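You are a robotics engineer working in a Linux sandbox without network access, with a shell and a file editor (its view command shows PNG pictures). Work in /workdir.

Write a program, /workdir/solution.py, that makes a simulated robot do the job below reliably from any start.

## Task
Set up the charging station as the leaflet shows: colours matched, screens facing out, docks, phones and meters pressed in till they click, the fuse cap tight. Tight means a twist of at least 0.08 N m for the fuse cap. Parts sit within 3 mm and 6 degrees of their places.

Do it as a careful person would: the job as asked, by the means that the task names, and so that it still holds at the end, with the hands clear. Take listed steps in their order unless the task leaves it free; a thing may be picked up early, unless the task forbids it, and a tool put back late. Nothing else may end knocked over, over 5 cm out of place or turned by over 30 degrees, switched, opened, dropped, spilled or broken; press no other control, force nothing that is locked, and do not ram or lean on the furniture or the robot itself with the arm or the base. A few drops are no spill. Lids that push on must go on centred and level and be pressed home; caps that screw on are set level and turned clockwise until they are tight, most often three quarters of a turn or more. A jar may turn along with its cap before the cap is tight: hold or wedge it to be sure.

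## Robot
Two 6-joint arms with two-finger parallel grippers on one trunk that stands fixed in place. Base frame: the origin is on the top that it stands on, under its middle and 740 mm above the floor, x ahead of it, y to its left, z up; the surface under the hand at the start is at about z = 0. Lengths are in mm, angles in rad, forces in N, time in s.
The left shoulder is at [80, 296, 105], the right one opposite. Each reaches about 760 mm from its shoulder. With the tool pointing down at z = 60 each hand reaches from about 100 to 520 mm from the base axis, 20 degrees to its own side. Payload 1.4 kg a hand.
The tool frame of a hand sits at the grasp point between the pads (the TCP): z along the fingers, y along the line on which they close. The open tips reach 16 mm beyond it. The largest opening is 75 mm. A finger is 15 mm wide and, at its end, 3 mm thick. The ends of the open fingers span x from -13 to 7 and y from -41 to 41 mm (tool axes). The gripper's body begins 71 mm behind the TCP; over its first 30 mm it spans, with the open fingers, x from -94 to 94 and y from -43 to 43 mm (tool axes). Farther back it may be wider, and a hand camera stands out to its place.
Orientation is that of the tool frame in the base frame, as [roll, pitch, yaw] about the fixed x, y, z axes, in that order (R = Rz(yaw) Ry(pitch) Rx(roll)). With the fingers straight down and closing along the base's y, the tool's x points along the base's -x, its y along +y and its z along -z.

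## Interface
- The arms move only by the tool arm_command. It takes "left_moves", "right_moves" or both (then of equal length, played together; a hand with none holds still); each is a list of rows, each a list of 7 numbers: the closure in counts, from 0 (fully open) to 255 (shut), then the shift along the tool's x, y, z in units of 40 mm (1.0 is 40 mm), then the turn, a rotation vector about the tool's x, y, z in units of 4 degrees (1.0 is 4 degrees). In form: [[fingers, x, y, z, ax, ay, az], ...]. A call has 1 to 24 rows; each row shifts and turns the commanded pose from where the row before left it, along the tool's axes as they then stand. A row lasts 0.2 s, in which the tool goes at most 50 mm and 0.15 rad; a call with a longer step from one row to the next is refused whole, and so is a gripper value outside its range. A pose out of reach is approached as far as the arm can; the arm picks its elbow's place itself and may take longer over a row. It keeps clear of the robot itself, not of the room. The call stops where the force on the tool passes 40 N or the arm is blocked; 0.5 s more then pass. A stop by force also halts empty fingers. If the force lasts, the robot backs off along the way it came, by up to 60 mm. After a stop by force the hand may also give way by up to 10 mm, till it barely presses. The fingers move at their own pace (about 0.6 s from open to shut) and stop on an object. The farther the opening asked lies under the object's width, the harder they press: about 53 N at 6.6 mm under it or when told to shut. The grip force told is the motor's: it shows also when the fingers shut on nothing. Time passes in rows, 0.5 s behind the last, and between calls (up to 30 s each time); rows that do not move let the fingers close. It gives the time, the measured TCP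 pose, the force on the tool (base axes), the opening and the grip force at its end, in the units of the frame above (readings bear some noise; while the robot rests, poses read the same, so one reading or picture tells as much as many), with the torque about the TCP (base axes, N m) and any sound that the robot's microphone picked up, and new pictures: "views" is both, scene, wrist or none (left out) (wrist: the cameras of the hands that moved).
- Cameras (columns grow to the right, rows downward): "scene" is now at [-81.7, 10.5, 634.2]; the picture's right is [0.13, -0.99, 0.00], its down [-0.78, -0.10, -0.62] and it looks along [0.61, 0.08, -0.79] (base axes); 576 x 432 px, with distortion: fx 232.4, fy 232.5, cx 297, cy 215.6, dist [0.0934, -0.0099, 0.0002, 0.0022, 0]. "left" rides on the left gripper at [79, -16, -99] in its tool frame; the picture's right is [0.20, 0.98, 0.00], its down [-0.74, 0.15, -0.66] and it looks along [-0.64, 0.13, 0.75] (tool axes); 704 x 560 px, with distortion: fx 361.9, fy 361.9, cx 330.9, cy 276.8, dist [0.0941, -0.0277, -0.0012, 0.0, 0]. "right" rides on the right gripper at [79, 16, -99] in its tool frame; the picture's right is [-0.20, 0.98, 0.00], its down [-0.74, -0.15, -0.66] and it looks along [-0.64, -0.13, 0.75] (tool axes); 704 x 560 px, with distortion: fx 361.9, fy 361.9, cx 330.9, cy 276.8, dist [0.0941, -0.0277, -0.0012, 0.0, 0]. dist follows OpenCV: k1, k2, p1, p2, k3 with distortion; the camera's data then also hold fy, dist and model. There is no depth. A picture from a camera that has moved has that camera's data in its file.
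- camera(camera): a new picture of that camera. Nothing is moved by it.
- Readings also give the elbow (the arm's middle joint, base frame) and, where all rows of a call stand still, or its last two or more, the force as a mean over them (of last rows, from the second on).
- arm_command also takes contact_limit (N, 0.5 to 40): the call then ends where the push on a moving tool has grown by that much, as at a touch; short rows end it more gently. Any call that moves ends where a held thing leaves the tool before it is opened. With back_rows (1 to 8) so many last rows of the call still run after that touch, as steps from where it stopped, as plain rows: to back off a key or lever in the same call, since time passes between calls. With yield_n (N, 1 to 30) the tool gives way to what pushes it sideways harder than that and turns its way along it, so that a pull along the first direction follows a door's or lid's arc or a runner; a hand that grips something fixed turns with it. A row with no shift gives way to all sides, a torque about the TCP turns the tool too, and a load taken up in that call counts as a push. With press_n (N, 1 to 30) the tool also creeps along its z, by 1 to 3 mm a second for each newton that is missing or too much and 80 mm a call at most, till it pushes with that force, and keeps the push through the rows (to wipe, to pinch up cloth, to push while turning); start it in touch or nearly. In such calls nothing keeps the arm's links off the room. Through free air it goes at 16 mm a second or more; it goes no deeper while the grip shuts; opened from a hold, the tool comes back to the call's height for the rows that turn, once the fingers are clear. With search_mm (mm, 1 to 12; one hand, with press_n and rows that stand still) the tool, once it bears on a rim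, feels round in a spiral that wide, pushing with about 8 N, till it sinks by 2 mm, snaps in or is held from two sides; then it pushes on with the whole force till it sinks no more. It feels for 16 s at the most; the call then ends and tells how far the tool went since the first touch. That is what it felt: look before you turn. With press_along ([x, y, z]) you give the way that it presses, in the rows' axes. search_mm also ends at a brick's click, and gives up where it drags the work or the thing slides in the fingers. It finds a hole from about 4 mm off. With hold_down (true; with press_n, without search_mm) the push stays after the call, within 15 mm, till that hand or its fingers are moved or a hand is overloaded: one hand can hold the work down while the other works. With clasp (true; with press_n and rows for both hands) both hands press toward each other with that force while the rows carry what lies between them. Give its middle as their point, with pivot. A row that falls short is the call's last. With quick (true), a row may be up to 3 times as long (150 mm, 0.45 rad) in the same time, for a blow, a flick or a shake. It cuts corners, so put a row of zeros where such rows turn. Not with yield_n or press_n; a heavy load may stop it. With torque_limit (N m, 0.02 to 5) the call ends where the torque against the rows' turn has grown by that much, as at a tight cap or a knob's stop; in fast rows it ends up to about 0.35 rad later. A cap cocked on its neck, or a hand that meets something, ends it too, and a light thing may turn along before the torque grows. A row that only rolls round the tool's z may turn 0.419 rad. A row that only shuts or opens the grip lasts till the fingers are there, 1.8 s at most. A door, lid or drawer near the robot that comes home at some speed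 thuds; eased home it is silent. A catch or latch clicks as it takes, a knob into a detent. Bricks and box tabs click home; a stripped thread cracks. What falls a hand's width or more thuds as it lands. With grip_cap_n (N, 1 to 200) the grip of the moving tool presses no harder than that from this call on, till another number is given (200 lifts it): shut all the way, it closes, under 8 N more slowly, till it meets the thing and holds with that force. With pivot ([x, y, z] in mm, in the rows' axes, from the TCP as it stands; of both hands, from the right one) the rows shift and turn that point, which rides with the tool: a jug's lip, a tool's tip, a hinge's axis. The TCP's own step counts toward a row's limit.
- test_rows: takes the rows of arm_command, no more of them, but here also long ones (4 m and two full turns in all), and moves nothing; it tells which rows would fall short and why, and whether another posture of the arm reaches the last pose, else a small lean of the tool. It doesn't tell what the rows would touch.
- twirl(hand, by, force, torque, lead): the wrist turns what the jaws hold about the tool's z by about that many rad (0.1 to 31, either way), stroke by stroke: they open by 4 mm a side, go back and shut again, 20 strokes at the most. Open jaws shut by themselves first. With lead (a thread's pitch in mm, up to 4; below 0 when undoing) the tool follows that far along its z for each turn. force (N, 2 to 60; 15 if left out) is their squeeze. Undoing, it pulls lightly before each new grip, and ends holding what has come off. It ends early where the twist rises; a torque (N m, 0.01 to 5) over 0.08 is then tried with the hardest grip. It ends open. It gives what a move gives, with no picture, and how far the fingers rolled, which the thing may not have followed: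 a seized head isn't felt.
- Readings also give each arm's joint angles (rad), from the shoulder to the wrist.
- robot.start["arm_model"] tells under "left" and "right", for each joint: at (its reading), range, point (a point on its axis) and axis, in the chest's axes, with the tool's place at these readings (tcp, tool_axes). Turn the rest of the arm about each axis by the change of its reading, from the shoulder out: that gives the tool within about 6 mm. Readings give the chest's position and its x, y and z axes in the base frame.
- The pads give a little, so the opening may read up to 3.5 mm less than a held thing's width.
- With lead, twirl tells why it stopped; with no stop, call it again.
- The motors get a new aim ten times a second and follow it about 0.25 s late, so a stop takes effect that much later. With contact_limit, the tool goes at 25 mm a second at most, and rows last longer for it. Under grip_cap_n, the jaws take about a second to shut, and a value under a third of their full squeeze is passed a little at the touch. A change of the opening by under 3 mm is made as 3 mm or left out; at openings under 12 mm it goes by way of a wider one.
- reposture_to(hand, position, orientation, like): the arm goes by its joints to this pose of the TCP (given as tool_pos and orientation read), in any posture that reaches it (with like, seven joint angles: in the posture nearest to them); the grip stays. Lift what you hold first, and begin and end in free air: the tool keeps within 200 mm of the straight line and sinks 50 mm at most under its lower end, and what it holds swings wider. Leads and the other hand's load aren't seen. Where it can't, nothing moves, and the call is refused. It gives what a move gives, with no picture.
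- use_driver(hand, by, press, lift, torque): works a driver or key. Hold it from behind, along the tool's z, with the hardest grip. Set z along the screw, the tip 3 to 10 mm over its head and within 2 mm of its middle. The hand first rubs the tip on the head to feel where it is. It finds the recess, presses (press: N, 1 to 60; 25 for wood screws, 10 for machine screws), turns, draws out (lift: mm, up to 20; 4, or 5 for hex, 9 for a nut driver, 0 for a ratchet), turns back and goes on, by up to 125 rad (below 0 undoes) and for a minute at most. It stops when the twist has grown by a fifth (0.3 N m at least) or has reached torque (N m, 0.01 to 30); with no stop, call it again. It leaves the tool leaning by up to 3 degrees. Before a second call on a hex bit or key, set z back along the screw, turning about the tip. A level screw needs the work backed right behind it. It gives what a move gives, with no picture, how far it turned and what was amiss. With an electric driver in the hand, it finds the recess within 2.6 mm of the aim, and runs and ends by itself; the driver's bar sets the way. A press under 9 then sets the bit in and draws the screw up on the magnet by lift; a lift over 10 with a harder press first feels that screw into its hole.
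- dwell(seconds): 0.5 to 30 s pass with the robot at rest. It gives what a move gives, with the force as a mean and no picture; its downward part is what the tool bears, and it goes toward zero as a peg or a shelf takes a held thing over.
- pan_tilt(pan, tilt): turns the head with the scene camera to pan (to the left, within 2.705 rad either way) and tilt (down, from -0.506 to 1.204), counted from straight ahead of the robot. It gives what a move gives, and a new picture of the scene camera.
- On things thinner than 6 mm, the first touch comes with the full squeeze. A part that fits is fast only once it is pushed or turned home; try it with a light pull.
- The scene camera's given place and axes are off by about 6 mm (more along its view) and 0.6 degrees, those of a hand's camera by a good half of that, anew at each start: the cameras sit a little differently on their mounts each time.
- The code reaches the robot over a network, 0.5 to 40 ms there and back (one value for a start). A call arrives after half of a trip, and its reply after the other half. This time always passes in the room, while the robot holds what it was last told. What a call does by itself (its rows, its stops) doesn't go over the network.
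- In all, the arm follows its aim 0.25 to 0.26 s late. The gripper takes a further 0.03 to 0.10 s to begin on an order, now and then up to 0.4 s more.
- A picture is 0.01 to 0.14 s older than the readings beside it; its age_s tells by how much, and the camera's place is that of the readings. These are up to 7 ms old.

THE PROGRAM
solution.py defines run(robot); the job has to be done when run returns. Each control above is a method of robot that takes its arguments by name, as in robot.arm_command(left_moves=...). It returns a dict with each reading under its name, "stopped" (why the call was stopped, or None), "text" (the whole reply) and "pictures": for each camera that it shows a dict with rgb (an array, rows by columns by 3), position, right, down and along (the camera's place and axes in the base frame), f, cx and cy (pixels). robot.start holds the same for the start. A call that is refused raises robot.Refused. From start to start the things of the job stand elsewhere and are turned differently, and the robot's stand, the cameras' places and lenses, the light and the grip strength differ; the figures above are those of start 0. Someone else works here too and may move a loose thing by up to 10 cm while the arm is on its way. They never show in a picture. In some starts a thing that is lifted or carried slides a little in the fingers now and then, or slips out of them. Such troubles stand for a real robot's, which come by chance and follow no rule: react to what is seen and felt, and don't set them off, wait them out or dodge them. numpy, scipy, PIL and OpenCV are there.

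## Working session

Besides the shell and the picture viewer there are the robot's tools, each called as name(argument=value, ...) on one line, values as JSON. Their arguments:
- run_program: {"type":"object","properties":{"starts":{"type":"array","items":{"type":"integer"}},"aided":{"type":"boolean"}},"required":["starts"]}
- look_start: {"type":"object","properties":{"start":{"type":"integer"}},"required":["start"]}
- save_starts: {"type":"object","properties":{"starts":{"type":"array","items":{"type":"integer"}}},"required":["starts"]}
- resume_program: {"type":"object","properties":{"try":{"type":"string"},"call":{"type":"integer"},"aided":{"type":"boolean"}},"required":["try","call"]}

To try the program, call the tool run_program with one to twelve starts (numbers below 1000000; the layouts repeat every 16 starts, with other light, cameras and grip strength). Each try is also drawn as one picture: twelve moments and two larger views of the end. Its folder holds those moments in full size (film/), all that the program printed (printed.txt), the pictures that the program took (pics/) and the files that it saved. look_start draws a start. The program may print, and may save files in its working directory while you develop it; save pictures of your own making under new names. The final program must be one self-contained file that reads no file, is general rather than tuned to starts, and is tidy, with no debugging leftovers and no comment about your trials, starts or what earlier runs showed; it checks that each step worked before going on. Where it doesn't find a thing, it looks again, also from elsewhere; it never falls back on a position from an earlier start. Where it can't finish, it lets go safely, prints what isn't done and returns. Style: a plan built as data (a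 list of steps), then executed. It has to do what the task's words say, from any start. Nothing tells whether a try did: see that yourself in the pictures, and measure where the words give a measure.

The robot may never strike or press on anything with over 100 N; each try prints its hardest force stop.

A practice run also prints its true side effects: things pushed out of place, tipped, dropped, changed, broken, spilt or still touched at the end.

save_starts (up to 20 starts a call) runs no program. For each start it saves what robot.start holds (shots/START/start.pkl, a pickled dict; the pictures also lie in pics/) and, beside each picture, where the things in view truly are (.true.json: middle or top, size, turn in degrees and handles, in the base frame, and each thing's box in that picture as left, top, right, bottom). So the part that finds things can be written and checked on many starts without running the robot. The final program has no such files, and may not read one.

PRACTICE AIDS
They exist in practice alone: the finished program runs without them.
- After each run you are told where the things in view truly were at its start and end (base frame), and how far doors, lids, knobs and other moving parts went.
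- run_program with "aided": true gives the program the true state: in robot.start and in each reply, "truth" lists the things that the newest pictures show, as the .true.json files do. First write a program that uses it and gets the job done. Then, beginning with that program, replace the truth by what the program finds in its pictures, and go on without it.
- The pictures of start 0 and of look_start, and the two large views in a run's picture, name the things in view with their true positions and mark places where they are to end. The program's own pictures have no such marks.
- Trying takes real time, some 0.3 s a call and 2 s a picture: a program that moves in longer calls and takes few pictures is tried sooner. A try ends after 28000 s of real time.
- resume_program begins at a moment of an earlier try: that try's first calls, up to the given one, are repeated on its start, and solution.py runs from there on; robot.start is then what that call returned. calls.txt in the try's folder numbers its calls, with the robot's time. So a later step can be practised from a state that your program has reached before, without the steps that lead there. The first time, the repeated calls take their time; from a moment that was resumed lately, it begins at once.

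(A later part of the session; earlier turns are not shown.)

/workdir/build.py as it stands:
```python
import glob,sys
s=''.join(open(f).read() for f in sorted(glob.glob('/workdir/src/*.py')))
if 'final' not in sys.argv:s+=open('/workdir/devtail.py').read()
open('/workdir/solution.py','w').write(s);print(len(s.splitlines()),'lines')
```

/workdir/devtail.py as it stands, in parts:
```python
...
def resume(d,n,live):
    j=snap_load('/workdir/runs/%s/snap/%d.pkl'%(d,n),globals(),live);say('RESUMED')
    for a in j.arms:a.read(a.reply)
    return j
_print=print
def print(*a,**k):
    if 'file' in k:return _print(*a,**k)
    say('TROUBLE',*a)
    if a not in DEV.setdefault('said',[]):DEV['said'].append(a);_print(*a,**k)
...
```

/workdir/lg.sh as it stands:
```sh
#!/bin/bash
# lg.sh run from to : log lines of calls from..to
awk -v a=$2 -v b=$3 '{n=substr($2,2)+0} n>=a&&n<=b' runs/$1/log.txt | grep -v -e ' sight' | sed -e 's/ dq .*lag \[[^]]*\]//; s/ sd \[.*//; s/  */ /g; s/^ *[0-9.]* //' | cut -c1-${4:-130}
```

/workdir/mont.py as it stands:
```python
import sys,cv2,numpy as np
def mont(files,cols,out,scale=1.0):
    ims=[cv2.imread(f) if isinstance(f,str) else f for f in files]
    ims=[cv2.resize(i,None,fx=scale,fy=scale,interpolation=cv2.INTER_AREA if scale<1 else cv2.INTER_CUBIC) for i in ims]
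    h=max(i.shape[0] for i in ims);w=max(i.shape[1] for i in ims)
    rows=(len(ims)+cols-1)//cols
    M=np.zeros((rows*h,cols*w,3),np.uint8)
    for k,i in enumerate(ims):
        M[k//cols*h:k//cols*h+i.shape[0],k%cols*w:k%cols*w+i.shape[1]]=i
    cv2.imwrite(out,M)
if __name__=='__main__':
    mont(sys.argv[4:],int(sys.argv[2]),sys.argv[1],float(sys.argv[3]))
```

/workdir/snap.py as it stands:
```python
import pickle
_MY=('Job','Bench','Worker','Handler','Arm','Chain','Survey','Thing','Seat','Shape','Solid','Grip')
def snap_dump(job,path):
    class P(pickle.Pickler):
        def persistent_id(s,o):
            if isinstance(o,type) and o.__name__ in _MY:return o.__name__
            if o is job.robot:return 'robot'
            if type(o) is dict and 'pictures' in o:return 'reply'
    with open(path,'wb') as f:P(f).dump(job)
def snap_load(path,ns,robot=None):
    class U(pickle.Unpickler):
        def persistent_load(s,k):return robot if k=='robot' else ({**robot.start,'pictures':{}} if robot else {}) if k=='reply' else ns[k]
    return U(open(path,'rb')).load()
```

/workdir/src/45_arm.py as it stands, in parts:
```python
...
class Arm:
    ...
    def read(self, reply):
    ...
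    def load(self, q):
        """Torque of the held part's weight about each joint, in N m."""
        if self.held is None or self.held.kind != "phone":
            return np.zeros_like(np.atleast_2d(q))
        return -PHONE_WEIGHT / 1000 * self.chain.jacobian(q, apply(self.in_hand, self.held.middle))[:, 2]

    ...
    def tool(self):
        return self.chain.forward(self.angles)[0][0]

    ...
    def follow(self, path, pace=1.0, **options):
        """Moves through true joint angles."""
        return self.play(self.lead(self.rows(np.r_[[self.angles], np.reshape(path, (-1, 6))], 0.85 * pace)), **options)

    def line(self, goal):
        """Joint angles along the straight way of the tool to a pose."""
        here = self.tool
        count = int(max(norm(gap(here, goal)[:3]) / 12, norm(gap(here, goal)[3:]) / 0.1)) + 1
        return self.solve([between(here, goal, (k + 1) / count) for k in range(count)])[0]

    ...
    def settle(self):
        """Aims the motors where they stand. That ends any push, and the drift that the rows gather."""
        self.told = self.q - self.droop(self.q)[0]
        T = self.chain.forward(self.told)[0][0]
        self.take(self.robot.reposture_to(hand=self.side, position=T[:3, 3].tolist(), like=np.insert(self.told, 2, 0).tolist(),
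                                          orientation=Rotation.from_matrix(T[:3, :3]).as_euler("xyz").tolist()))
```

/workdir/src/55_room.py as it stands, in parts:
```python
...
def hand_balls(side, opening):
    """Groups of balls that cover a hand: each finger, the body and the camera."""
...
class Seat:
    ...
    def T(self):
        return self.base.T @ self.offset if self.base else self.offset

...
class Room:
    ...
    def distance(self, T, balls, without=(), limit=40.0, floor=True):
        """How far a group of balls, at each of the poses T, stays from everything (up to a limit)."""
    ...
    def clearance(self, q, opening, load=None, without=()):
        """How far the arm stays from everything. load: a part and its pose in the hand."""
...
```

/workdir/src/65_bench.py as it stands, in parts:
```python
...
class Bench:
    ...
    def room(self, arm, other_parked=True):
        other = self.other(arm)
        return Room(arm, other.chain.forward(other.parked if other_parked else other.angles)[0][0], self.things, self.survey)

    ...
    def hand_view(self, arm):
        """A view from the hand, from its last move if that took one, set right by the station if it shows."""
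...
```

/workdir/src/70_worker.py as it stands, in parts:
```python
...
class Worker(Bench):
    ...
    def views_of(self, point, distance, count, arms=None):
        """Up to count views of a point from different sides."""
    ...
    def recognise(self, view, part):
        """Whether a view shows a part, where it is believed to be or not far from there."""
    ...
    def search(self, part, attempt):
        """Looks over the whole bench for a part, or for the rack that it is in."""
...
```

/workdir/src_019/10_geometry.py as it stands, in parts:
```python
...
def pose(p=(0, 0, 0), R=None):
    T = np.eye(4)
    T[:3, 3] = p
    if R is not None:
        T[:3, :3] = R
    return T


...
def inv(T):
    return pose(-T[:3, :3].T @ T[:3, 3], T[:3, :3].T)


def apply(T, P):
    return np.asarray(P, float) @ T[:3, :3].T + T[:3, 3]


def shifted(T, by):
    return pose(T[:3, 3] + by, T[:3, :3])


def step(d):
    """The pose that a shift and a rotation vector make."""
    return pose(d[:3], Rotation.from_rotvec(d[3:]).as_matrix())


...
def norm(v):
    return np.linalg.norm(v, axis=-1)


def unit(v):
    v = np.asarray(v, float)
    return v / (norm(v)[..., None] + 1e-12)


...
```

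View /workdir/v/a.png

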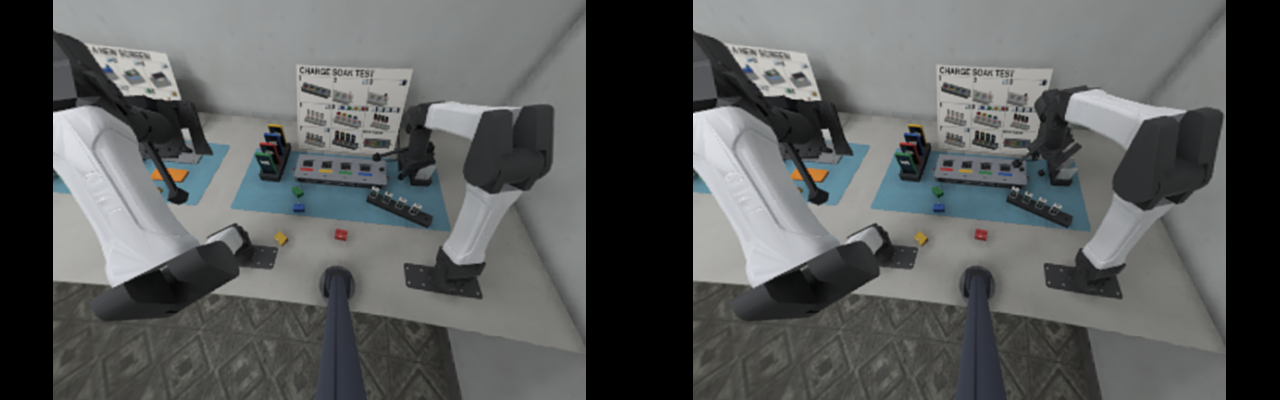

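```bash
cd /workdir && cat > t.py <<'E'
from dev import *
from snap import *
import pickle
def tape(d):
    f=open(d+'/tape.pkl','rb');out=[('start',{},pickle.load(f))]
    while True:
        try:out.append(pickle.load(f))
        except EOFError:return out
if __name__=='__main__':
  tp=tape('runs/020_start37')
  j=snap_load('runs/020_start37/snap/40.pkl',globals());a=j.arms[1]
  for n in (36,37,38,44,45,52,53):
    a.read(tp[n][2]);T=a.tool
    print(n,'F',a.force,tp[n][2]['right_moment'],'clear %.1f'%j.room(a).clearance(a.angles,33,without=[j.cap])[0],[round(float(j.room(a).distance(T[None],b,[j.cap])[0]),1) for b in hand_balls('right',33)])
    if n in(36,37):
      for r in j.rests:print('   ',apply(inv(T)@r.T,[(0,-25,85),(0,25,85)]).round().tolist())
E
python t.py
```

```text
36 F [0.5 4.2 6.8] [-0.48, 0.09, -0.07] clear 13.1 [18.2, 13.1, 19.0, 38.8]
    [[-106.0, -41.0, -26.0], [-59.0, -29.0, -41.0]]
    [[-116.0, 1.0, -23.0], [-70.0, 14.0, -37.0]]
    [[-127.0, 44.0, -20.0], [-80.0, 56.0, -34.0]]
    [[-137.0, 86.0, -16.0], [-91.0, 99.0, -30.0]]
37 F [ 0.9  2.8 10.4] [-0.68, 0.18, -0.08] clear 11.9 [17.0, 11.9, 17.3, 38.0]
    [[-106.0, -43.0, -28.0], [-60.0, -31.0, -43.0]]
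    [[-116.0, -1.0, -24.0], [-70.0, 12.0, -39.0]]
    [[-127.0, 42.0, -20.0], [-80.0, 54.0, -35.0]]
    [[-137.0, 84.0, -16.0], [-91.0, 97.0, -31.0]]
38 F [ 0.1  4.5 11.3] [-0.57, 0.13, -0.1] clear 11.6 [17.0, 11.6, 17.1, 37.9]
44 F [ 0.2  5.9 11.3] [-0.93, 0.18, -0.2] clear 15.2 [19.0, 15.2, 20.6, 39.8]
45 F [-0.7  5.1 11.9] [-0.93, 0.24, -0.18] clear 14.1 [18.8, 14.1, 20.3, 39.7]
52 F [-0.8  2.8  9. ] [-0.6, -0.01, -0.15] clear 8.7 [18.6, 8.7, 18.3, 38.7]
53 F [-0.7  5.   9.8] [-0.8, 0.01, -0.14] clear 8.6 [18.0, 8.6, 17.2, 38.0]
```

```bash
cd /workdir && cat > big.py <<'E'
import sys,re,glob,numpy as np
for d in sorted(glob.glob('runs/%s_*'%sys.argv[1])):
    out=[];step='';prev=''
    L=open(d+'/log.txt').read().splitlines()
    for i,l in enumerate(L):
        if 'STEP' in l:step=l.split('STEP ')[1]
        m=re.search(r'#(\d+)\s+move (\w) ([\d.]+) err \[(.*?)\]',l)
        if m:
            e=np.array(m[4].split(),float)
            if np.linalg.norm(e)>float(sys.argv[2]) and m[3]!='0.1':out.append('%s#%s p%s %s'%(step.replace('the ','')[:14],m[1],m[3],e.round().astype(int).tolist()))
    print(d[5:],'|'.join(out)[:900])
E
python big.py 019 4.5; python big.py 020 4.5
```

```text
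019_start0 tightening fus#89 p1 [-3, -1, -3]|tightening fus#97 p1 [-3, -1, -3]|tightening fus#105 p1 [-3, -1, -3]|tightening fus#122 p1 [-3, -1, -3]|tightening fus#130 p1 [-3, -1, -4]|tightening fus#137 p1 [-3, -1, -4]|tightening fus#143 p1 [-3, -2, -5]|red bay's back#162 p1.0 [-2, 4, -2]|red bay's back#176 p1.0 [-1, 5, -3]|red bay's back#178 p1.0 [3, 2, -2]|red bay's back#181 p1.0 [-3, -4, 1]|red bay's back#186 p1.0 [2, 5, -3]|red bay's back#228 p1.0 [3, -3, -1]|red bay's back#230 p1.0 [-3, 0, 3]|red bay's back#233 p1.0 [-4, 1, 2]|red bay's back#267 p1.0 [-3, 0, 4]|red bay's back#272 p1.0 [2, 2, -5]|red bay's back#275 p1.0 [-2, 2, 6]|red bay's back#277 p1.0 [-3, -2, 2]|red bay's back#280 p1.0 [1, 4, -4]|yellow bay's b#303 p1.0 [-1, -4, 4]|yellow bay's b#305 p1.0 [2, 1, -4]|yellow bay's b#308 p1.0 [2, 3, -4]|yellow bay's b#317 p1.0 [-3, -3, 4]|yellow bay's b#322 p1.0 [4, -2, -4]|yellow bay's b#327 
019_start1 #1 p1 [-3, -2, 3]|tightening fus#66 p1 [-4, 0, -4]|tightening fus#83 p1 [-3, 0, -4]|tightening fus#92 p1 [-3, 1, -4]|tightening fus#109 p1 [-4, 0, -3]|tightening fus#117 p1 [-3, 1, -4]|red bay's back#135 p0.2 [0, 1, -6]|red bay's back#142 p0.2 [-1, -2, -9]|red bay's back#157 p0.25 [-2, 2, -7]|green bay's ba#184 p0.15 [-3, 0, -3]|green bay's ba#189 p0.2 [-2, -1, -6]|blue bay's bac#203 p0.15 [-2, 0, -4]|blue bay's bac#216 p0.25 [-1, -1, -5]|red dock#222 p1.0 [-1, 2, -4]|red dock#230 p0.7 [-3, 0, -5]|yellow dock#246 p1.0 [-1, 0, -5]|yellow dock#248 p0.2 [-2, 0, -4]|green dock#276 p1.0 [-2, 3, -3]|green dock#286 p0.2 [-3, 2, -4]|green dock#301 p0.2 [-4, 1, -5]|green dock#313 p0.25 [-1, 1, -6]|blue dock#336 p0.3 [0, 3, -5]|green phone#345 p0.3 [-3, 0, -6]|green phone#347 p0.2 [-1, 0, -5]|green phone#349 p0.15 [-7, 1, -6]|green phone#350 p0.3 [-6, 1, -4]|green phone#352 p0.7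 [-3, 3, -7]|green 
019_start10 aiming right h#11 p1.0 [-1, 1, -4]|tightening fus#138 p1 [-4, -1, -3]|red bay's back#151 p0.2 [0, 1, 5]|red bay's back#165 p0.25 [-1, 0, -7]|yellow bay's b#185 p1.0 [3, 2, -2]|yellow bay's b#188 p1.0 [5, -1, -3]|yellow bay's b#197 p1.0 [-4, -2, 1]|yellow bay's b#204 p1.0 [-4, -2, 1]|yellow bay's b#207 p1.0 [-5, 3, 3]|yellow bay's b#230 p1.0 [0, 2, -4]|yellow bay's b#241 p1.0 [-4, -2, 1]|yellow bay's b#249 p1.0 [-3, -4, 4]|yellow bay's b#251 p1.0 [-4, -4, 2]|yellow bay's b#254 p1.0 [1, 4, -5]|yellow bay's b#260 p1.0 [-4, 0, 3]|yellow bay's b#282 p1.0 [2, 3, -4]|yellow bay's b#293 p1.0 [4, 3, -4]|yellow bay's b#296 p1.0 [3, -3, -3]|yellow bay's b#298 p1.0 [-4, -2, 3]|yellow bay's b#301 p1.0 [-4, 1, 3]|green bay's ba#317 p1.0 [-1, -2, -4]|green bay's ba#326 p1.0 [3, 4, -4]|green bay's ba#329 p1.0 [-2, -3, 4]|green bay's ba#343 p1.0 [-3, -3, 4]|green bay's ba#348 p1.0 [2, 2, -3]|green bay's 
019_start5 fuse cap#37 p0.3 [1, 6, 8]|fuse cap#38 p0.2 [4, 7, 12]|fuse cap#39 p0.2 [4, 7, 12]|tightening fus#62 p0.2 [-3, -1, -3]|tightening fus#68 p1 [-4, -2, -3]|tightening fus#76 p1 [-4, -1, -3]|tightening fus#84 p1 [-2, -1, -4]|tightening fus#93 p1 [-4, 0, -4]|tightening fus#101 p1 [-4, -1, -4]|tightening fus#109 p1 [-4, -1, -4]|tightening fus#124 p1 [-4, -2, -3]|red bay's back#135 p0.2 [-2, -1, -4]|red bay's back#143 p0.2 [-1, -2, -8]|red bay's back#152 p0.2 [-2, -1, -7]|red bay's back#158 p0.2 [-2, -1, -8]|red bay's back#182 p0.2 [-2, -1, -9]|red bay's back#201 p0.2 [-1, -2, -9]|red bay's back#216 p0.2 [-1, -2, -7]|red bay's back#231 p0.2 [-1, 0, -6]|red bay's back#239 p0.2 [-2, -2, -9]|red bay's back#262 p0.2 [-3, -3, -10]|red bay's back#284 p0.2 [-2, 0, -4]|red bay's back#324 p0.15 [-2, -2, -6]|red bay's back#325 p0.3 [-1, -1, -5]|red bay's back#329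 p0.2 [-1, -2, -9]|yellow bay's b#351 p0.2
019_start6 tightening fus#66 p1 [-4, -1, -4]|tightening fus#75 p1 [-3, -1, -4]|tightening fus#83 p1 [-3, -1, -5]|tightening fus#92 p1 [-3, -1, -4]|tightening fus#100 p1 [-5, -1, -5]|tightening fus#108 p1 [-3, -1, -4]|tightening fus#117 p1 [-2, -1, -4]|tightening fus#119 p0.2 [0, -1, -5]|red bay's back#134 p0.3 [-2, 0, -6]|red bay's back#142 p0.2 [-1, -3, -11]|red bay's back#152 p0.2 [-1, -3, -11]|red bay's back#162 p0.25 [0, 0, -8]|yellow bay's b#164 p1.0 [-1, 0, -7]|yellow bay's b#192 p0.2 [-4, -4, -12]|yellow bay's b#202 p0.25 [0, -1, -7]|green bay's ba#212 p0.2 [-2, 0, -7]|blue bay's bac#240 p1.0 [-3, -2, 3]|blue bay's bac#243 p1.0 [0, 3, -5]|blue bay's bac#255 p1.0 [-1, 5, -3]|blue bay's bac#260 p1.0 [-5, -1, 1]|blue bay's bac#286 p1.0 [3, 2, -3]|blue bay's bac#302 p1.0 [3, 3, -2]|blue bay's bac#307 p1.0 [-3, -3, 3]|blue bay's bac#352 p1.0 [2, -2, -4]|red dock#377 p0.2 [-3, 1, -5]|yellow dock#4
019_start9 #1 p1 [-4, -2, 1]|aiming right h#9 p1.0 [-4, -2, 2]|aiming right h#11 p1.0 [-1, 0, -5]|tightening fus#75 p1 [-5, -1, -2]|red bay's back#157 p1.0 [4, -2, -5]|red bay's back#160 p1.0 [-4, -2, 4]|red bay's back#169 p1.0 [1, 3, -6]|red bay's back#176 p1.0 [-3, 3, 4]|red bay's back#185 p1.0 [-3, 4, 1]|red bay's back#192 p1.0 [-4, 2, 1]|red bay's back#199 p1.0 [-3, 5, 2]|red bay's back#207 p1.0 [3, 1, -3]|red bay's back#213 p1.0 [-2, 3, 2]|red bay's back#216 p1.0 [-3, -1, 3]|red bay's back#218 p1.0 [3, -1, -4]|red bay's back#221 p1.0 [3, 0, -4]|red bay's back#223 p1.0 [-2, 3, 3]|red bay's back#226 p1.0 [-3, -1, 3]|red bay's back#232 p1.0 [-4, 4, 2]|red bay's back#239 p1.0 [-4, 3, 1]|red bay's back#246 p1.0 [-3, 5, 2]|red bay's back#256 p1.0 [4, 0, -2]|red bay's back#260 p1.0 [-3, 5, 3]|red bay's back#265 p1.0 [3, -1, -5]|red bay's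 back#268 p1.0 [-4, -2, 3]|red bay's back#270 p1.0 [-2, 4, 3]|re
020_start32 tightening fus#116 p0.8 [0, 1, 5]|red dock#236 p0.2 [0, 1, -5]|yellow dock#275 p1.0 [-1, 4, 1]|blue dock#336 p1.0 [-4, 2, 0]|blue phone#429 p0.2 [-2, 0, -20]|red bay's mete#475 p0.7 [-1, 0, -5]|yellow bay's m#505 p0.7 [1, 0, -8]|green bay's me#536 p0.2 [-2, -2, -4]
020_start37 fuse cap#36 p0.3 [1, 5, 9]|fuse cap#37 p0.2 [4, 6, 13]|fuse cap#38 p0.2 [4, 6, 12]|fuse cap#44 p0.3 [-5, 4, 10]|fuse cap#45 p0.2 [-5, 5, 15]|fuse cap#46 p0.2 [0, 6, 14]|fuse cap#52 p0.3 [-4, 5, 10]|fuse cap#53 p0.2 [-2, 6, 15]|fuse cap#54 p0.2 [-3, 6, 14]
020_start41 red bay's back#155 p0.2 [-2, -2, -6]|blue phone#393 p0.7 [3, -6, 2]|blue phone#411 p0.25 [1, -3, 11]
```

```bash
cd /workdir && cat > exp.py <<'E'
def experiment(robot,n):
    j=resume('020_start37',33,robot);a=j.arms[1]
    r=min(j.rests,key=lambda r:r.T[0,3])
    v=next(j.views_of(apply(r.T,r.middle),95,1,[a]));j.recognise(v,r)
    side=max((25,-25),key=lambda s:apply(r.T,(0,s,85))[1]);C=apply(r.T,(0,side,85));e=unit(r.T[:3,1]*np.sign(side)*(1,1,0))
    R=np.c_[e,np.cross(-Z,e),-Z]
    s=np.sign((R.T@(j.racks['rest'].T[:3,3]-r.T[:3,3]))[1])
    probes=[(60,x,30+y) for x in(-25,-40,-55,-70,-85) for y in(4,14)]+[(60,-40,30+24),(60,-60,30+26),(60,-60,30+36),(60,-80,30+36),(10,-44,40),(10,-44,60),(10,-44,80),(10,-70,9),(10,-85,9)]
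    for o,x,y in probes:
        at=lambda z:pose(C-R@(x,s*y,z),R)
        a.follow(a.line(shifted(a.tool,(0,0,150-a.tool[2,3]))),.5);a.settle()
        a.follow(a.line(at(40)),.5,opening=o,look=True);j.hand_view(a)
        hit=False
        for z in np.arange(0,-72,-6):
            a.follow(a.line(at(z)),.15)
            if a.tool[2,3]-at(z)[2,3]>3.5:hit=True;break
        _print(o,x,y,hit,apply(inv(a.tool),C).round(1)*(1,s,1),a.force)
    a.follow(a.line(shifted(a.tool,(0,0,150-a.tool[2,3]))),.5)
E
python build.py
```

```text
2113 lines
```

resume_program(try="020_start37", call=33, aided=true)

```text
start 37: the program ran to its end; ended at 402 s after 259 calls; force stops 0; side effects: none; picture: runs/021_start37/film.png
truly, at the start (base frame, mm): back rest middle [419.0, -289.0, 51.0], turned -88.0 degrees; back rest middle [463.0, -288.0, 51.0], turned -88.0 degrees; back rest middle [507.0, -286.0, 51.0], turned -88.0 degrees; back rest middle [551.0, -285.0, 51.0], turned -88.0 degrees; red dock middle [157.0, 0.0, 13.0], turned 86.0 degrees; red phone middle [431.0, 301.0, 70.0], turned -92.0 degrees; plug-in meter middle [319.0, -106.0, 41.0], turned -112.0 degrees; yellow dock middle [121.0, 197.0, 13.0], turned 54.0 degrees; yellow phone middle [535.0, 299.0, 70.0], turned -92.0 degrees; plug-in meter middle [301.0, -150.0, 41.0], turned -112.0 degrees; green dock middle [312.0, 180.0, 15.0], turned -134.0 degrees; green phone middle [379.0, 303.0, 70.0], turned -92.0 degrees; plug-in meter middle [282.0, -195.0, 41.0], turned -112.0 degrees; blue dock middle [243.0, 160.0, 15.0], turned -82.0 degrees; blue phone middle [483.0, 300.0, 70.0], turned -92.0 degrees; plug-in meter middle [264.0, -239.0, 41.0], turned -112.0 degrees
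truly, at the end (base frame, mm): back rest middle [422.0, -289.0, 50.0], turned -88.0 degrees; back rest middle [463.0, -288.0, 51.0], turned -88.0 degrees; back rest middle [507.0, -287.0, 51.0], turned -88.0 degrees; back rest middle [551.0, -285.0, 51.0], turned -88.0 degrees; fuse middle [440.0, -138.0, 40.0], turned -99.0 degrees; red dock middle [157.0, 0.0, 13.0], turned 86.0 degrees; red phone middle [431.0, 301.0, 70.0], turned -92.0 degrees; plug-in meter middle [319.0, -106.0, 41.0], turned -112.0 degrees; yellow dock middle [121.0, 197.0, 13.0], turned 54.0 degrees; yellow phone middle [535.0, 299.0, 70.0], turned -92.0 degrees; plug-in meter middle [301.0, -150.0, 41.0], turned -112.0 degrees; green dock middle [312.0, 180.0, 15.0], turned -134.0 degrees; green phone middle [379.0, 303.0, 70.0], turned -92.0 degrees; plug-in meter middle [283.0, -195.0, 41.0], turned -112.0 degrees; blue dock middle [243.0, 160.0, 15.0], turned -82.0 degrees; blue phone middle [483.0, 300.0, 70.0], turned -92.0 degrees
60 -25 34 True [-26.3  29.7  -7.8] [0.2 1.  3.6]
60 -25 44 True [-25.   48.9 -62.1] [-3.   0.2  6.5]
60 -40 34 True [-41.2  30.3 -24.5] [-0.4 -0.4  4.3]
60 -40 44 False [-39.4  49.5 -66.4] [-1.5 -0.5  2.5]
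60 -55 34 True [-54.6  34.2 -36.9] [-0.4  1.4  5.6]
60 -55 44 True [-54.6  46.9 -50.1] [-1.9 -0.9  3.1]
60 -70 34 True [-70.1  33.1 -45.5] [-1.7  0.9  9.3]
60 -70 44 True [-70.1  43.7 -45.2] [-2.   1.5 10.6]
60 -85 34 True [-84.8  33.9 -51.3] [-1.3  1.9 10.1]
60 -85 44 True [-84.6  43.6 -51.5] [-1.9  1.8  9.8]
60 -40 54 False [-40.2  53.5 -64.5] [-0.3  0.3  1.6]
60 -60 56 False [-59.7  55.7 -65. ] [0.8 0.3 2.2]
60 -60 66 False [-60.2  65.4 -64.5] [ 0.1 -0.3  1.2]
60 -80 66 False [-80.   65.6 -66.1] [0.4 0.  1.7]
10 -44 40 False [-43.8  40.  -65.3] [ 0.6 -1.4  1.4]
10 -44 60 False [-43.6  59.6 -66. ] [0.  0.5 1.4]
10 -44 80 False [-44.2  79.4 -65.2] [0.4 1.2 1.5]
10 -70 9 True [-70.2   8.9 -46. ] [0.1 0.  9. ]
10 -85 9 True [-84.3   9.4 -51.5] [-0.2  1.7  9.5]
clock 402 calls 259 cpu 6
```

```bash
cd /workdir && rm exp.py; ./lg.sh 020_start32 412 446 150 | grep -v "fit station\|sight"; echo; ./lg.sh 020_start41 400 412 150 | grep -v "fit station\|sight"
```

```text
#412 move l 0.7 err [-0.16 -0.86 0.35] 
#412 held True 399 0.78 [-0.23 -0.05 -0.03 -0.11 0.19 0.07]
#412 miss [-14.43 -0.7 27.65 -0.19 0.4 -0.03] depth 6.4 F [-1.3 4.4 -2.3]
#414 move l 0.2 err [ 0.53 -0.37 -1.11] 
#415 move l 0.1 err [-0.48 0.94 -0.53] 
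#415 held True 399 0.74 [-0.23 -0.04 -0.01 -0.1 0.34 0.24]
#415 miss [-0.82 0.93 12.87 0.05 0.26 0.13] depth 6.4 F [ 2.2 -2.8 0.2]
#418 lower [ 0.24 -0.03 -0.77] F [-1.2 -0.4 1.3]
#418 held True 398 0.74 [-0.3 -0.04 0.03 -0.06 0.24 -0.12]
#418 miss [ 0.01 -0.06 5.65 0.5 0.69 0.14] depth 6.4 F [-1.2 -0.4 1.3]
#419 wiggle 4.0 [ 1.51 -2.63 0.21] F [-1.2 2.1 -0.6] 
#419 held True 398 0.72 [-0.14 0.02 -0.02 -0.02 0.24 0.14]
#419 miss [ 1.44 -2.64 5.86 -0.23 0.84 0.29] depth 6.4 F [-1.2 2.1 -0.6]
#421 move l 0.2 err [ 1.1 -1.3 3.16] 
#422 move l 0.1 err [-0.55 1.12 3.18] 
#422 held True 398 0.74 [ 0.14 0.01 0.02 -0.01 -0.06 -0.12]
#422 miss [-0.56 1.16 16.6 -0.29 -0.22 0.14] depth 6.4 F [ 1.6 -3.5 1.5]
#425 lower [-0.12 1.54 -1.24] F [-1.3 -0.4 2.6]
#425 held True 398 0.74 [-0.05 0. -0. -0.02 0.06 0.16]
#425 miss [-0.22 1.53 5.15 0.67 0.47 0.25] depth 6.4 F [-1.3 -0.4 2.6]
#426 wiggle 4.0 [-0.32 1.21 -4.09] F [ 0.3 -0.2 2. ] 
#426 held True 399 0.72 [-0.3 -0.01 0.01 0. 0.15 -0.23]
#426 miss [-0.75 2.72 1.07 0.82 0.96 0.17] depth 6.4 F [ 0.3 -0.2 2. ]
#427 TEXT arm_command None ['heard: snap']
#427 wiggle 8.0 [-0.06 0.19 -2.55] F [0.1 0.2 4.1] 
#427 held True 395 0.74 [-0.72 -0.09 0. -0.07 0.42 0.13]
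#427 miss [-1.41 2.84 -1.47 0.47 1.58 0.08] depth 6.4 F [0.1 0.2 4.1]
#429 move l 0.2 err [ -2.18 0.43 -20.12] 
#430 move l 0.1 err [ -2.39 0.31 -12.69] 
#430 held True 398 0.72 [ 0.4 -0.05 -0.01 -0.04 -0.18 -0.02]
#430 miss [-2.06 0.23 0.68 0.02 1.51 0.09] depth 6.4 F [ 4.4 -3.1 -5.6]
#431 move l 0.1 err [ -2.04 0.34 -12.67] 
#431 held True 398 0.73 [-0.02 -0.01 0.01 -0. -0. -0.2 ]
#431 miss [-2.02 0.3 0.74 0.04 1.5 0.02] depth 6.4 F [ 3.4 -1.2 -8.2]
#432 move l 0.1 err [ -2.04 0.37 -12.66] 
#432 held True 398 0.72 [ 0.05 -0. -0.01 -0.01 0.01 -0.04]
#432 miss [-2. 0.33 0.73 0.04 1.5 0.01] depth 6.4 F [ 4.2 -1.3 -9. ]
#439 lower [-3.2 0.44 -6.8 ] F [-2.4 4.5 -0.7]
#439 held True 398 0.73 [-0.13 0. 0.02 0. 0.04 -0.19]
#439 miss [-1.73 0.38 -0.4 0.15 1.66 0.09] depth 6.4 F [-2.4 4.5 -0.7]
#440 move l 0.1 err [-1.01 -0.27 -0.1 ] 
#441 press 6 [-1.4 1.01 -1.39] F [ 2.1 -1.9 9.9] 
#442 press 4.0 [-0.67 0.21 -0.65] F [0.2 1.3 1.4] 
#442 held True 393 0.73 [-2.14 0.01 0.03 0. 1.12 0.08]
#442 miss [-2.39 0.25 -0.62 -0.04 1.43 -0.14] depth 6.4 F [0.2 1.3 1.4]
#444 fingers 69.4 69.5 0.1
#445 move l 0.25 err [ 0.56 -0.71 0.52] 
#445 fit blue phone ok 289 0.82 [-0.5 -0.17 0.93 -0.32 0.21 -0.89]
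#445 STEP the yellow phone
#445 ROUTE yellow phone [530.15 295.77 8.29] -27 [('left', 't28 z102 w58', array([463.61, 67.99]))]

#402 lower [-0.46 0.64 0.11] F [-3.9 4.6 -0.9]
#402 held True 408 0.76 [-0.01 -0.04 0.01 -0.02 -0.07 0.1 ]
#402 miss [-0.48 0.6 6.51 0.46 0.05 -0.01] depth 6.4 F [-3.9 4.6 -0.9]
#403 wiggle 4.0 [-0.71 0.84 -4.51] F [-0.4 -0.3 1.2] 
#403 held True 408 0.76 [ 0.33 -0. 0.01 -0. -0.23 0.09]
#403 miss [-0.89 1.43 2. 0.68 0.4 0.01] depth 6.4 F [-0.4 -0.3 1.2]
#404 move l 0.1 err [-0.47 0.97 2.44] 
#405 press 6 [-2.19 0.73 -1.63] F [ 0.1 -1.5 8.7] 
#406 press 10 [-3.07 0.34 -3.03] F [-0.5 0.4 12.1] 
#407 TEXT arm_command None ['heard: snap']
#407 press 14 [-4.98 2.16 -7.04] F [ 0.6 0.4 19. ] 
#408 press 10.0 [-1.42 1.21 -1.04] F [ 0.7 -3. 4.1] 
#408 held True 408 0.76 [-0.1 -0. -0. -0. 0.02 -0.04]
#408 miss [-1.49 1.19 -1.05 0.22 0.29 -0.07] depth 6.4 F [ 0.7 -3. 4.1]
#410 fingers 69.6 69.6 0.0
#411 move l 0.25 err [ 0.98 -2.7 10.66] 
#411 fit blue phone ok 352 0.96 [-2.39 0.03 0.9 -0.25 0.94 1.15]
#411 STEP the yellow phone
#411 ROUTE yellow phone [471.54 329.62 7.22] 14 [('left', 't32 z102 w58', array([441.73, 27.26]))]
```

```bash
cd /workdir && ./lg.sh 020_start41 520 584 130 | grep -v "fit station\|sight\|fit meter rack" | head -90
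```

```text
#520 move r 0.25 err [0.71 0.68 0.88] 
#520 fit meter ok 278 0.87 [ 0.02 0.23 -0.45 0.06 0.38 0.02]
#520 STEP the blue bay's meter
#520 ROUTE meter [ 250.74 -224.48 10.05] 15 [('right', 't16 z48 w24', array([ 225.23, -131.98])), ('right', 't32 z48 w24', array([
#522 move r 1.0 err [-1.29 0.55 -0.27] 
#522 fit meter ok 231 0.90 [ 0.09 0.21 0.15 0.04 -0.53 -0.12]
#523 move r 0.3 err [0.06 0.46 0.01] 
#523 fit meter ok 302 0.83 [-0.48 0.07 0.77 -0.02 -0.52 -0.69]
#524 move r 0.2 err [-0.06 0.1 -0.18] 
#525 fingers 0 23.2 55.8
#526 move r 0.15 err [ 0.28 0.03 -1.02] 
#526 held True 287 0.82 [-2.13 -0.27 1.45 -0.52 0.02 -0.43]
#528 move r 0.7 err [-0.15 -0.06 -0.48] 
#528 held True 289 0.73 [-0.91 0.02 0.6 -0.21 -0.46 0.33]
#528 miss [-2.98 -0.38 33.69 -0.43 0.14 0.25] depth 12 F [-0.2 -1.7 -1.7]
#530 move r 0.2 err [ 0.05 -0.07 -0.28] 
#531 move r 0.1 err [-0.92 -0.63 -1.07] 
#531 held True 289 0.73 [-0.04 0.07 0.24 -0.06 -0.64 0.12]
#531 miss [-0.85 -0.13 18.42 -0.03 -0.47 -0.02] depth 12 F [ 0.1 -0.4 -0.1]
#533 lower [0.05 0.4 0.18] F [-1.1 -1.2 3.6]
#533 held True 290 0.76 [-0.19 0.07 0.27 -0.03 -0.36 0.03]
#533 miss [-0.31 0.42 12.61 -0.68 0.71 -0.01] depth 12 F [-1.1 -1.2 3.6]
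#534 wiggle 4.0 [-1.27 -1.5 -1.48] F [ 0.1 0.1 -0.2] 
#534 held True 291 0.74 [ 0.24 0.14 0.09 0.13 -0.55 -0.15]
#534 miss [-1.96 -0.91 10.97 -0.96 0.61 -0.12] depth 12 F [ 0.1 0.1 -0.2]
#535 wiggle 8.0 [-1.09 -0.45 -7.18] F [ 0.3 0. -0.5] 
#535 held True 288 0.73 [ 0.17 0.06 0.2 0.02 -0.46 0.17]
#535 miss [-2.94 -0.68 3.64 -1.12 0.91 -0.26] depth 12 F [ 0.3 0. -0.5]
#537 move r 0.2 err [ 0.13 -0.42 0.24] 
#538 move r 0.1 err [ 0.03 -0.43 -0.19] 
#538 held True 286 0.79 [ 0.18 0.06 -0.15 0.11 -0.21 -0.32]
#538 miss [-0.44 -0.41 18.82 -0.16 -0.01 -0.09] depth 12 F [-0.4 0.6 1. ]
#542 lower [0.53 0.29 0.71] F [-1.6 -1.8 6.2]
#542 held True 289 0.74 [-0.27 0.04 0.13 0.03 0.05 -0.06]
#542 miss [ 0.31 0.18 13.32 -0.88 1.4 -0.16] depth 12 F [-1.6 -1.8 6.2]
#543 wiggle 4.0 [0.01 0.13 0.47] F [0.8 0.1 2.6] 
#543 held True 289 0.72 [-0.15 0.01 0.09 -0.01 0.03 -0.02]
#543 miss [ 0.19 0.33 13.63 -0.88 1.45 -0.1 ] depth 12 F [0.8 0.1 2.6]
#545 move r 0.2 err [-0.14 -0.53 -0.89] 
#546 move r 0.1 err [-0.07 0.3 -0.9 ] 
#546 held True 290 0.73 [ 0.12 0.02 -0.11 0.05 -0.09 -0.1 ]
#546 miss [-0.42 0.34 17.9 -0.11 0.04 -0.04] depth 12 F [ 0.6 -0.3 1.3]
#549 lower [0.94 0.25 0.73] F [-1.1 -2.1 6.2]
#549 held True 289 0.74 [-0.12 -0.01 0.11 -0.03 -0.05 -0.01]
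#549 miss [ 2.25 -0.54 13.5 -1.11 0.8 -0.15] depth 12 F [-1.1 -2.1 6.2]
#550 wiggle 4.0 [ 5.55 15.63 0.62] F [0.9 2. 1.8] 
#550 held True 287 0.74 [ 0.24 0.05 -0.22 0.11 -0.02 -0.32]
#550 miss [12.42 14.82 13.82 2.04 -0.95 -0.11] depth 12 F [0.9 2. 1.8]
#552 move r 0.2 err [-0.08 0.28 -0.53] 
#553 move r 0.1 err [-0.46 0.39 -0.25] 
#553 held True 286 0.74 [ 0.02 -0. -0.02 0.03 0.04 -0.15]
#553 miss [-1.66 -0.63 18.68 -0.21 0.23 -0.21] depth 12 F [0.1 0.3 0.4]
#555 lower [0.45 0.56 0.2 ] F [-2.5 -1.5 4.9]
#555 held True 288 0.71 [-0.21 0. 0.19 -0. 0.07 -0.01]
#555 miss [-1.05 0.64 12.67 -0.73 1.67 -0.18] depth 12 F [-2.5 -1.5 4.9]
#556 wiggle 4.0 [-1.35 -1.9 -1.42] F [-0.2 -0.4 0.5] 
#556 held True 287 0.70 [ 0.21 0.04 0.06 0.05 -0.31 0.1 ]
#556 miss [-2.6 -0.9 11.07 -1.07 1.71 -0.19] depth 12 F [-0.2 -0.4 0.5]
#557 wiggle 8.0 [-1.56 -0.62 -6.49] F [-0.2 -0.2 1.3] 
#557 held True 287 0.81 [ 0.41 0.01 0.15 -0.01 -0.58 0.19]
#557 miss [-3.84 -0.8 4.23 -1.31 1.96 -0.45] depth 12 F [-0.2 -0.2 1.3]
#559 move r 0.2 err [ 0.03 0.31 -0.2 ] 
#560 move r 0.1 err [-0.03 0.17 -0.06] 
#560 held True 287 0.79 [ 0.23 0. -0.11 0.03 -0.23 -0.18]
#560 miss [-0.47 0.54 19.05 0.02 -0.21 -0.15] depth 12 F [-0.6 -0.4 0.6]
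#562 lower [1.23 1.12 1.36] F [-2.6 -1.2 5.7]
#562 held True 286 0.72 [-0.39 0.01 0.08 0.01 0.26 -0.08]
#562 miss [ 1.54 1.8 13.74 -0.49 0.95 -0.21] depth 12 F [-2.6 -1.2 5.7]
#563 wiggle 4.0 [ 5.21 13.51 0.34] F [-0.1 1.7 1.7] 
#563 held True 287 0.72 [ 0.06 0.01 -0.15 0.05 0.07 -0.12]
#563 miss [10.83 14.1 13.99 2.04 -0.65 -0.15] depth 12 F [-0.1 1.7 1.7]
#565 move r 0.2 err [-0.05 0.05 -0.9 ] 
#566 move r 0.1 err [-0.24 0.18 -0.51] 
#566 held True 287 0.74 [-0.03 0. -0.01 0.04 0.09 -0.07]
#566 miss [-1.83 -0.27 18.53 0.01 0.3 -0.13] depth 12 F [0. 0.1 0.9]
#570 lower [0.86 0.81 1.08] F [-1.9 -2.3 5.6]
#570 held True 287 0.73 [-0.11 -0.02 0.05 -0.01 0.07 0.05]
#570 miss [ 1.08 -0.81 13.59 -0.95 1.07 -0.26] depth 12 F [-1.9 -2.3 5.6]
#571 wiggle 4.0 [ 5.23 15. 0.43] F [-0.3 1.2 1. ] 
#571 held True 285 0.75 [ 0.67 -0.02 -0.05 -0. -0.63 -0.15]
#571 miss [11.16 13.38 13.95 2.02 -1.05 -0.27] depth 12 F [-0.3 1.2 1. ]
#573 move r 0.2 err [-0.02 -0.49 -1.08] 
#574 move r 0.1 err [-0.76 -0.42 -1.23] 
#574 held True 286 0.70 [-0.62 -0.01 0.05 -0.02 0.67 0.09]
#574 miss [-2.49 -1.26 18.12 -0.19 0.53 -0.21] depth 12 F [ 0.1 -0.3 0.4]
#576 lower [0.56 1.04 1.38] F [-0.7 -3.2 5.5]
#576 held True 287 0.74 [-0.03 -0. 0.02 -0. -0.02 0.06]
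#576 miss [ 3.31 0.06 13.75 -0.74 0.67 -0.28] depth 12 F [-0.7 -3.2 5.5]
#577 wiggle 4.0 [2.75 3.19 0.14] F [-0.3 0.5 3.4] 
#577 held True 287 0.72 [ 0.18 -0. -0.1 0.02 -0.08 -0.07]
```

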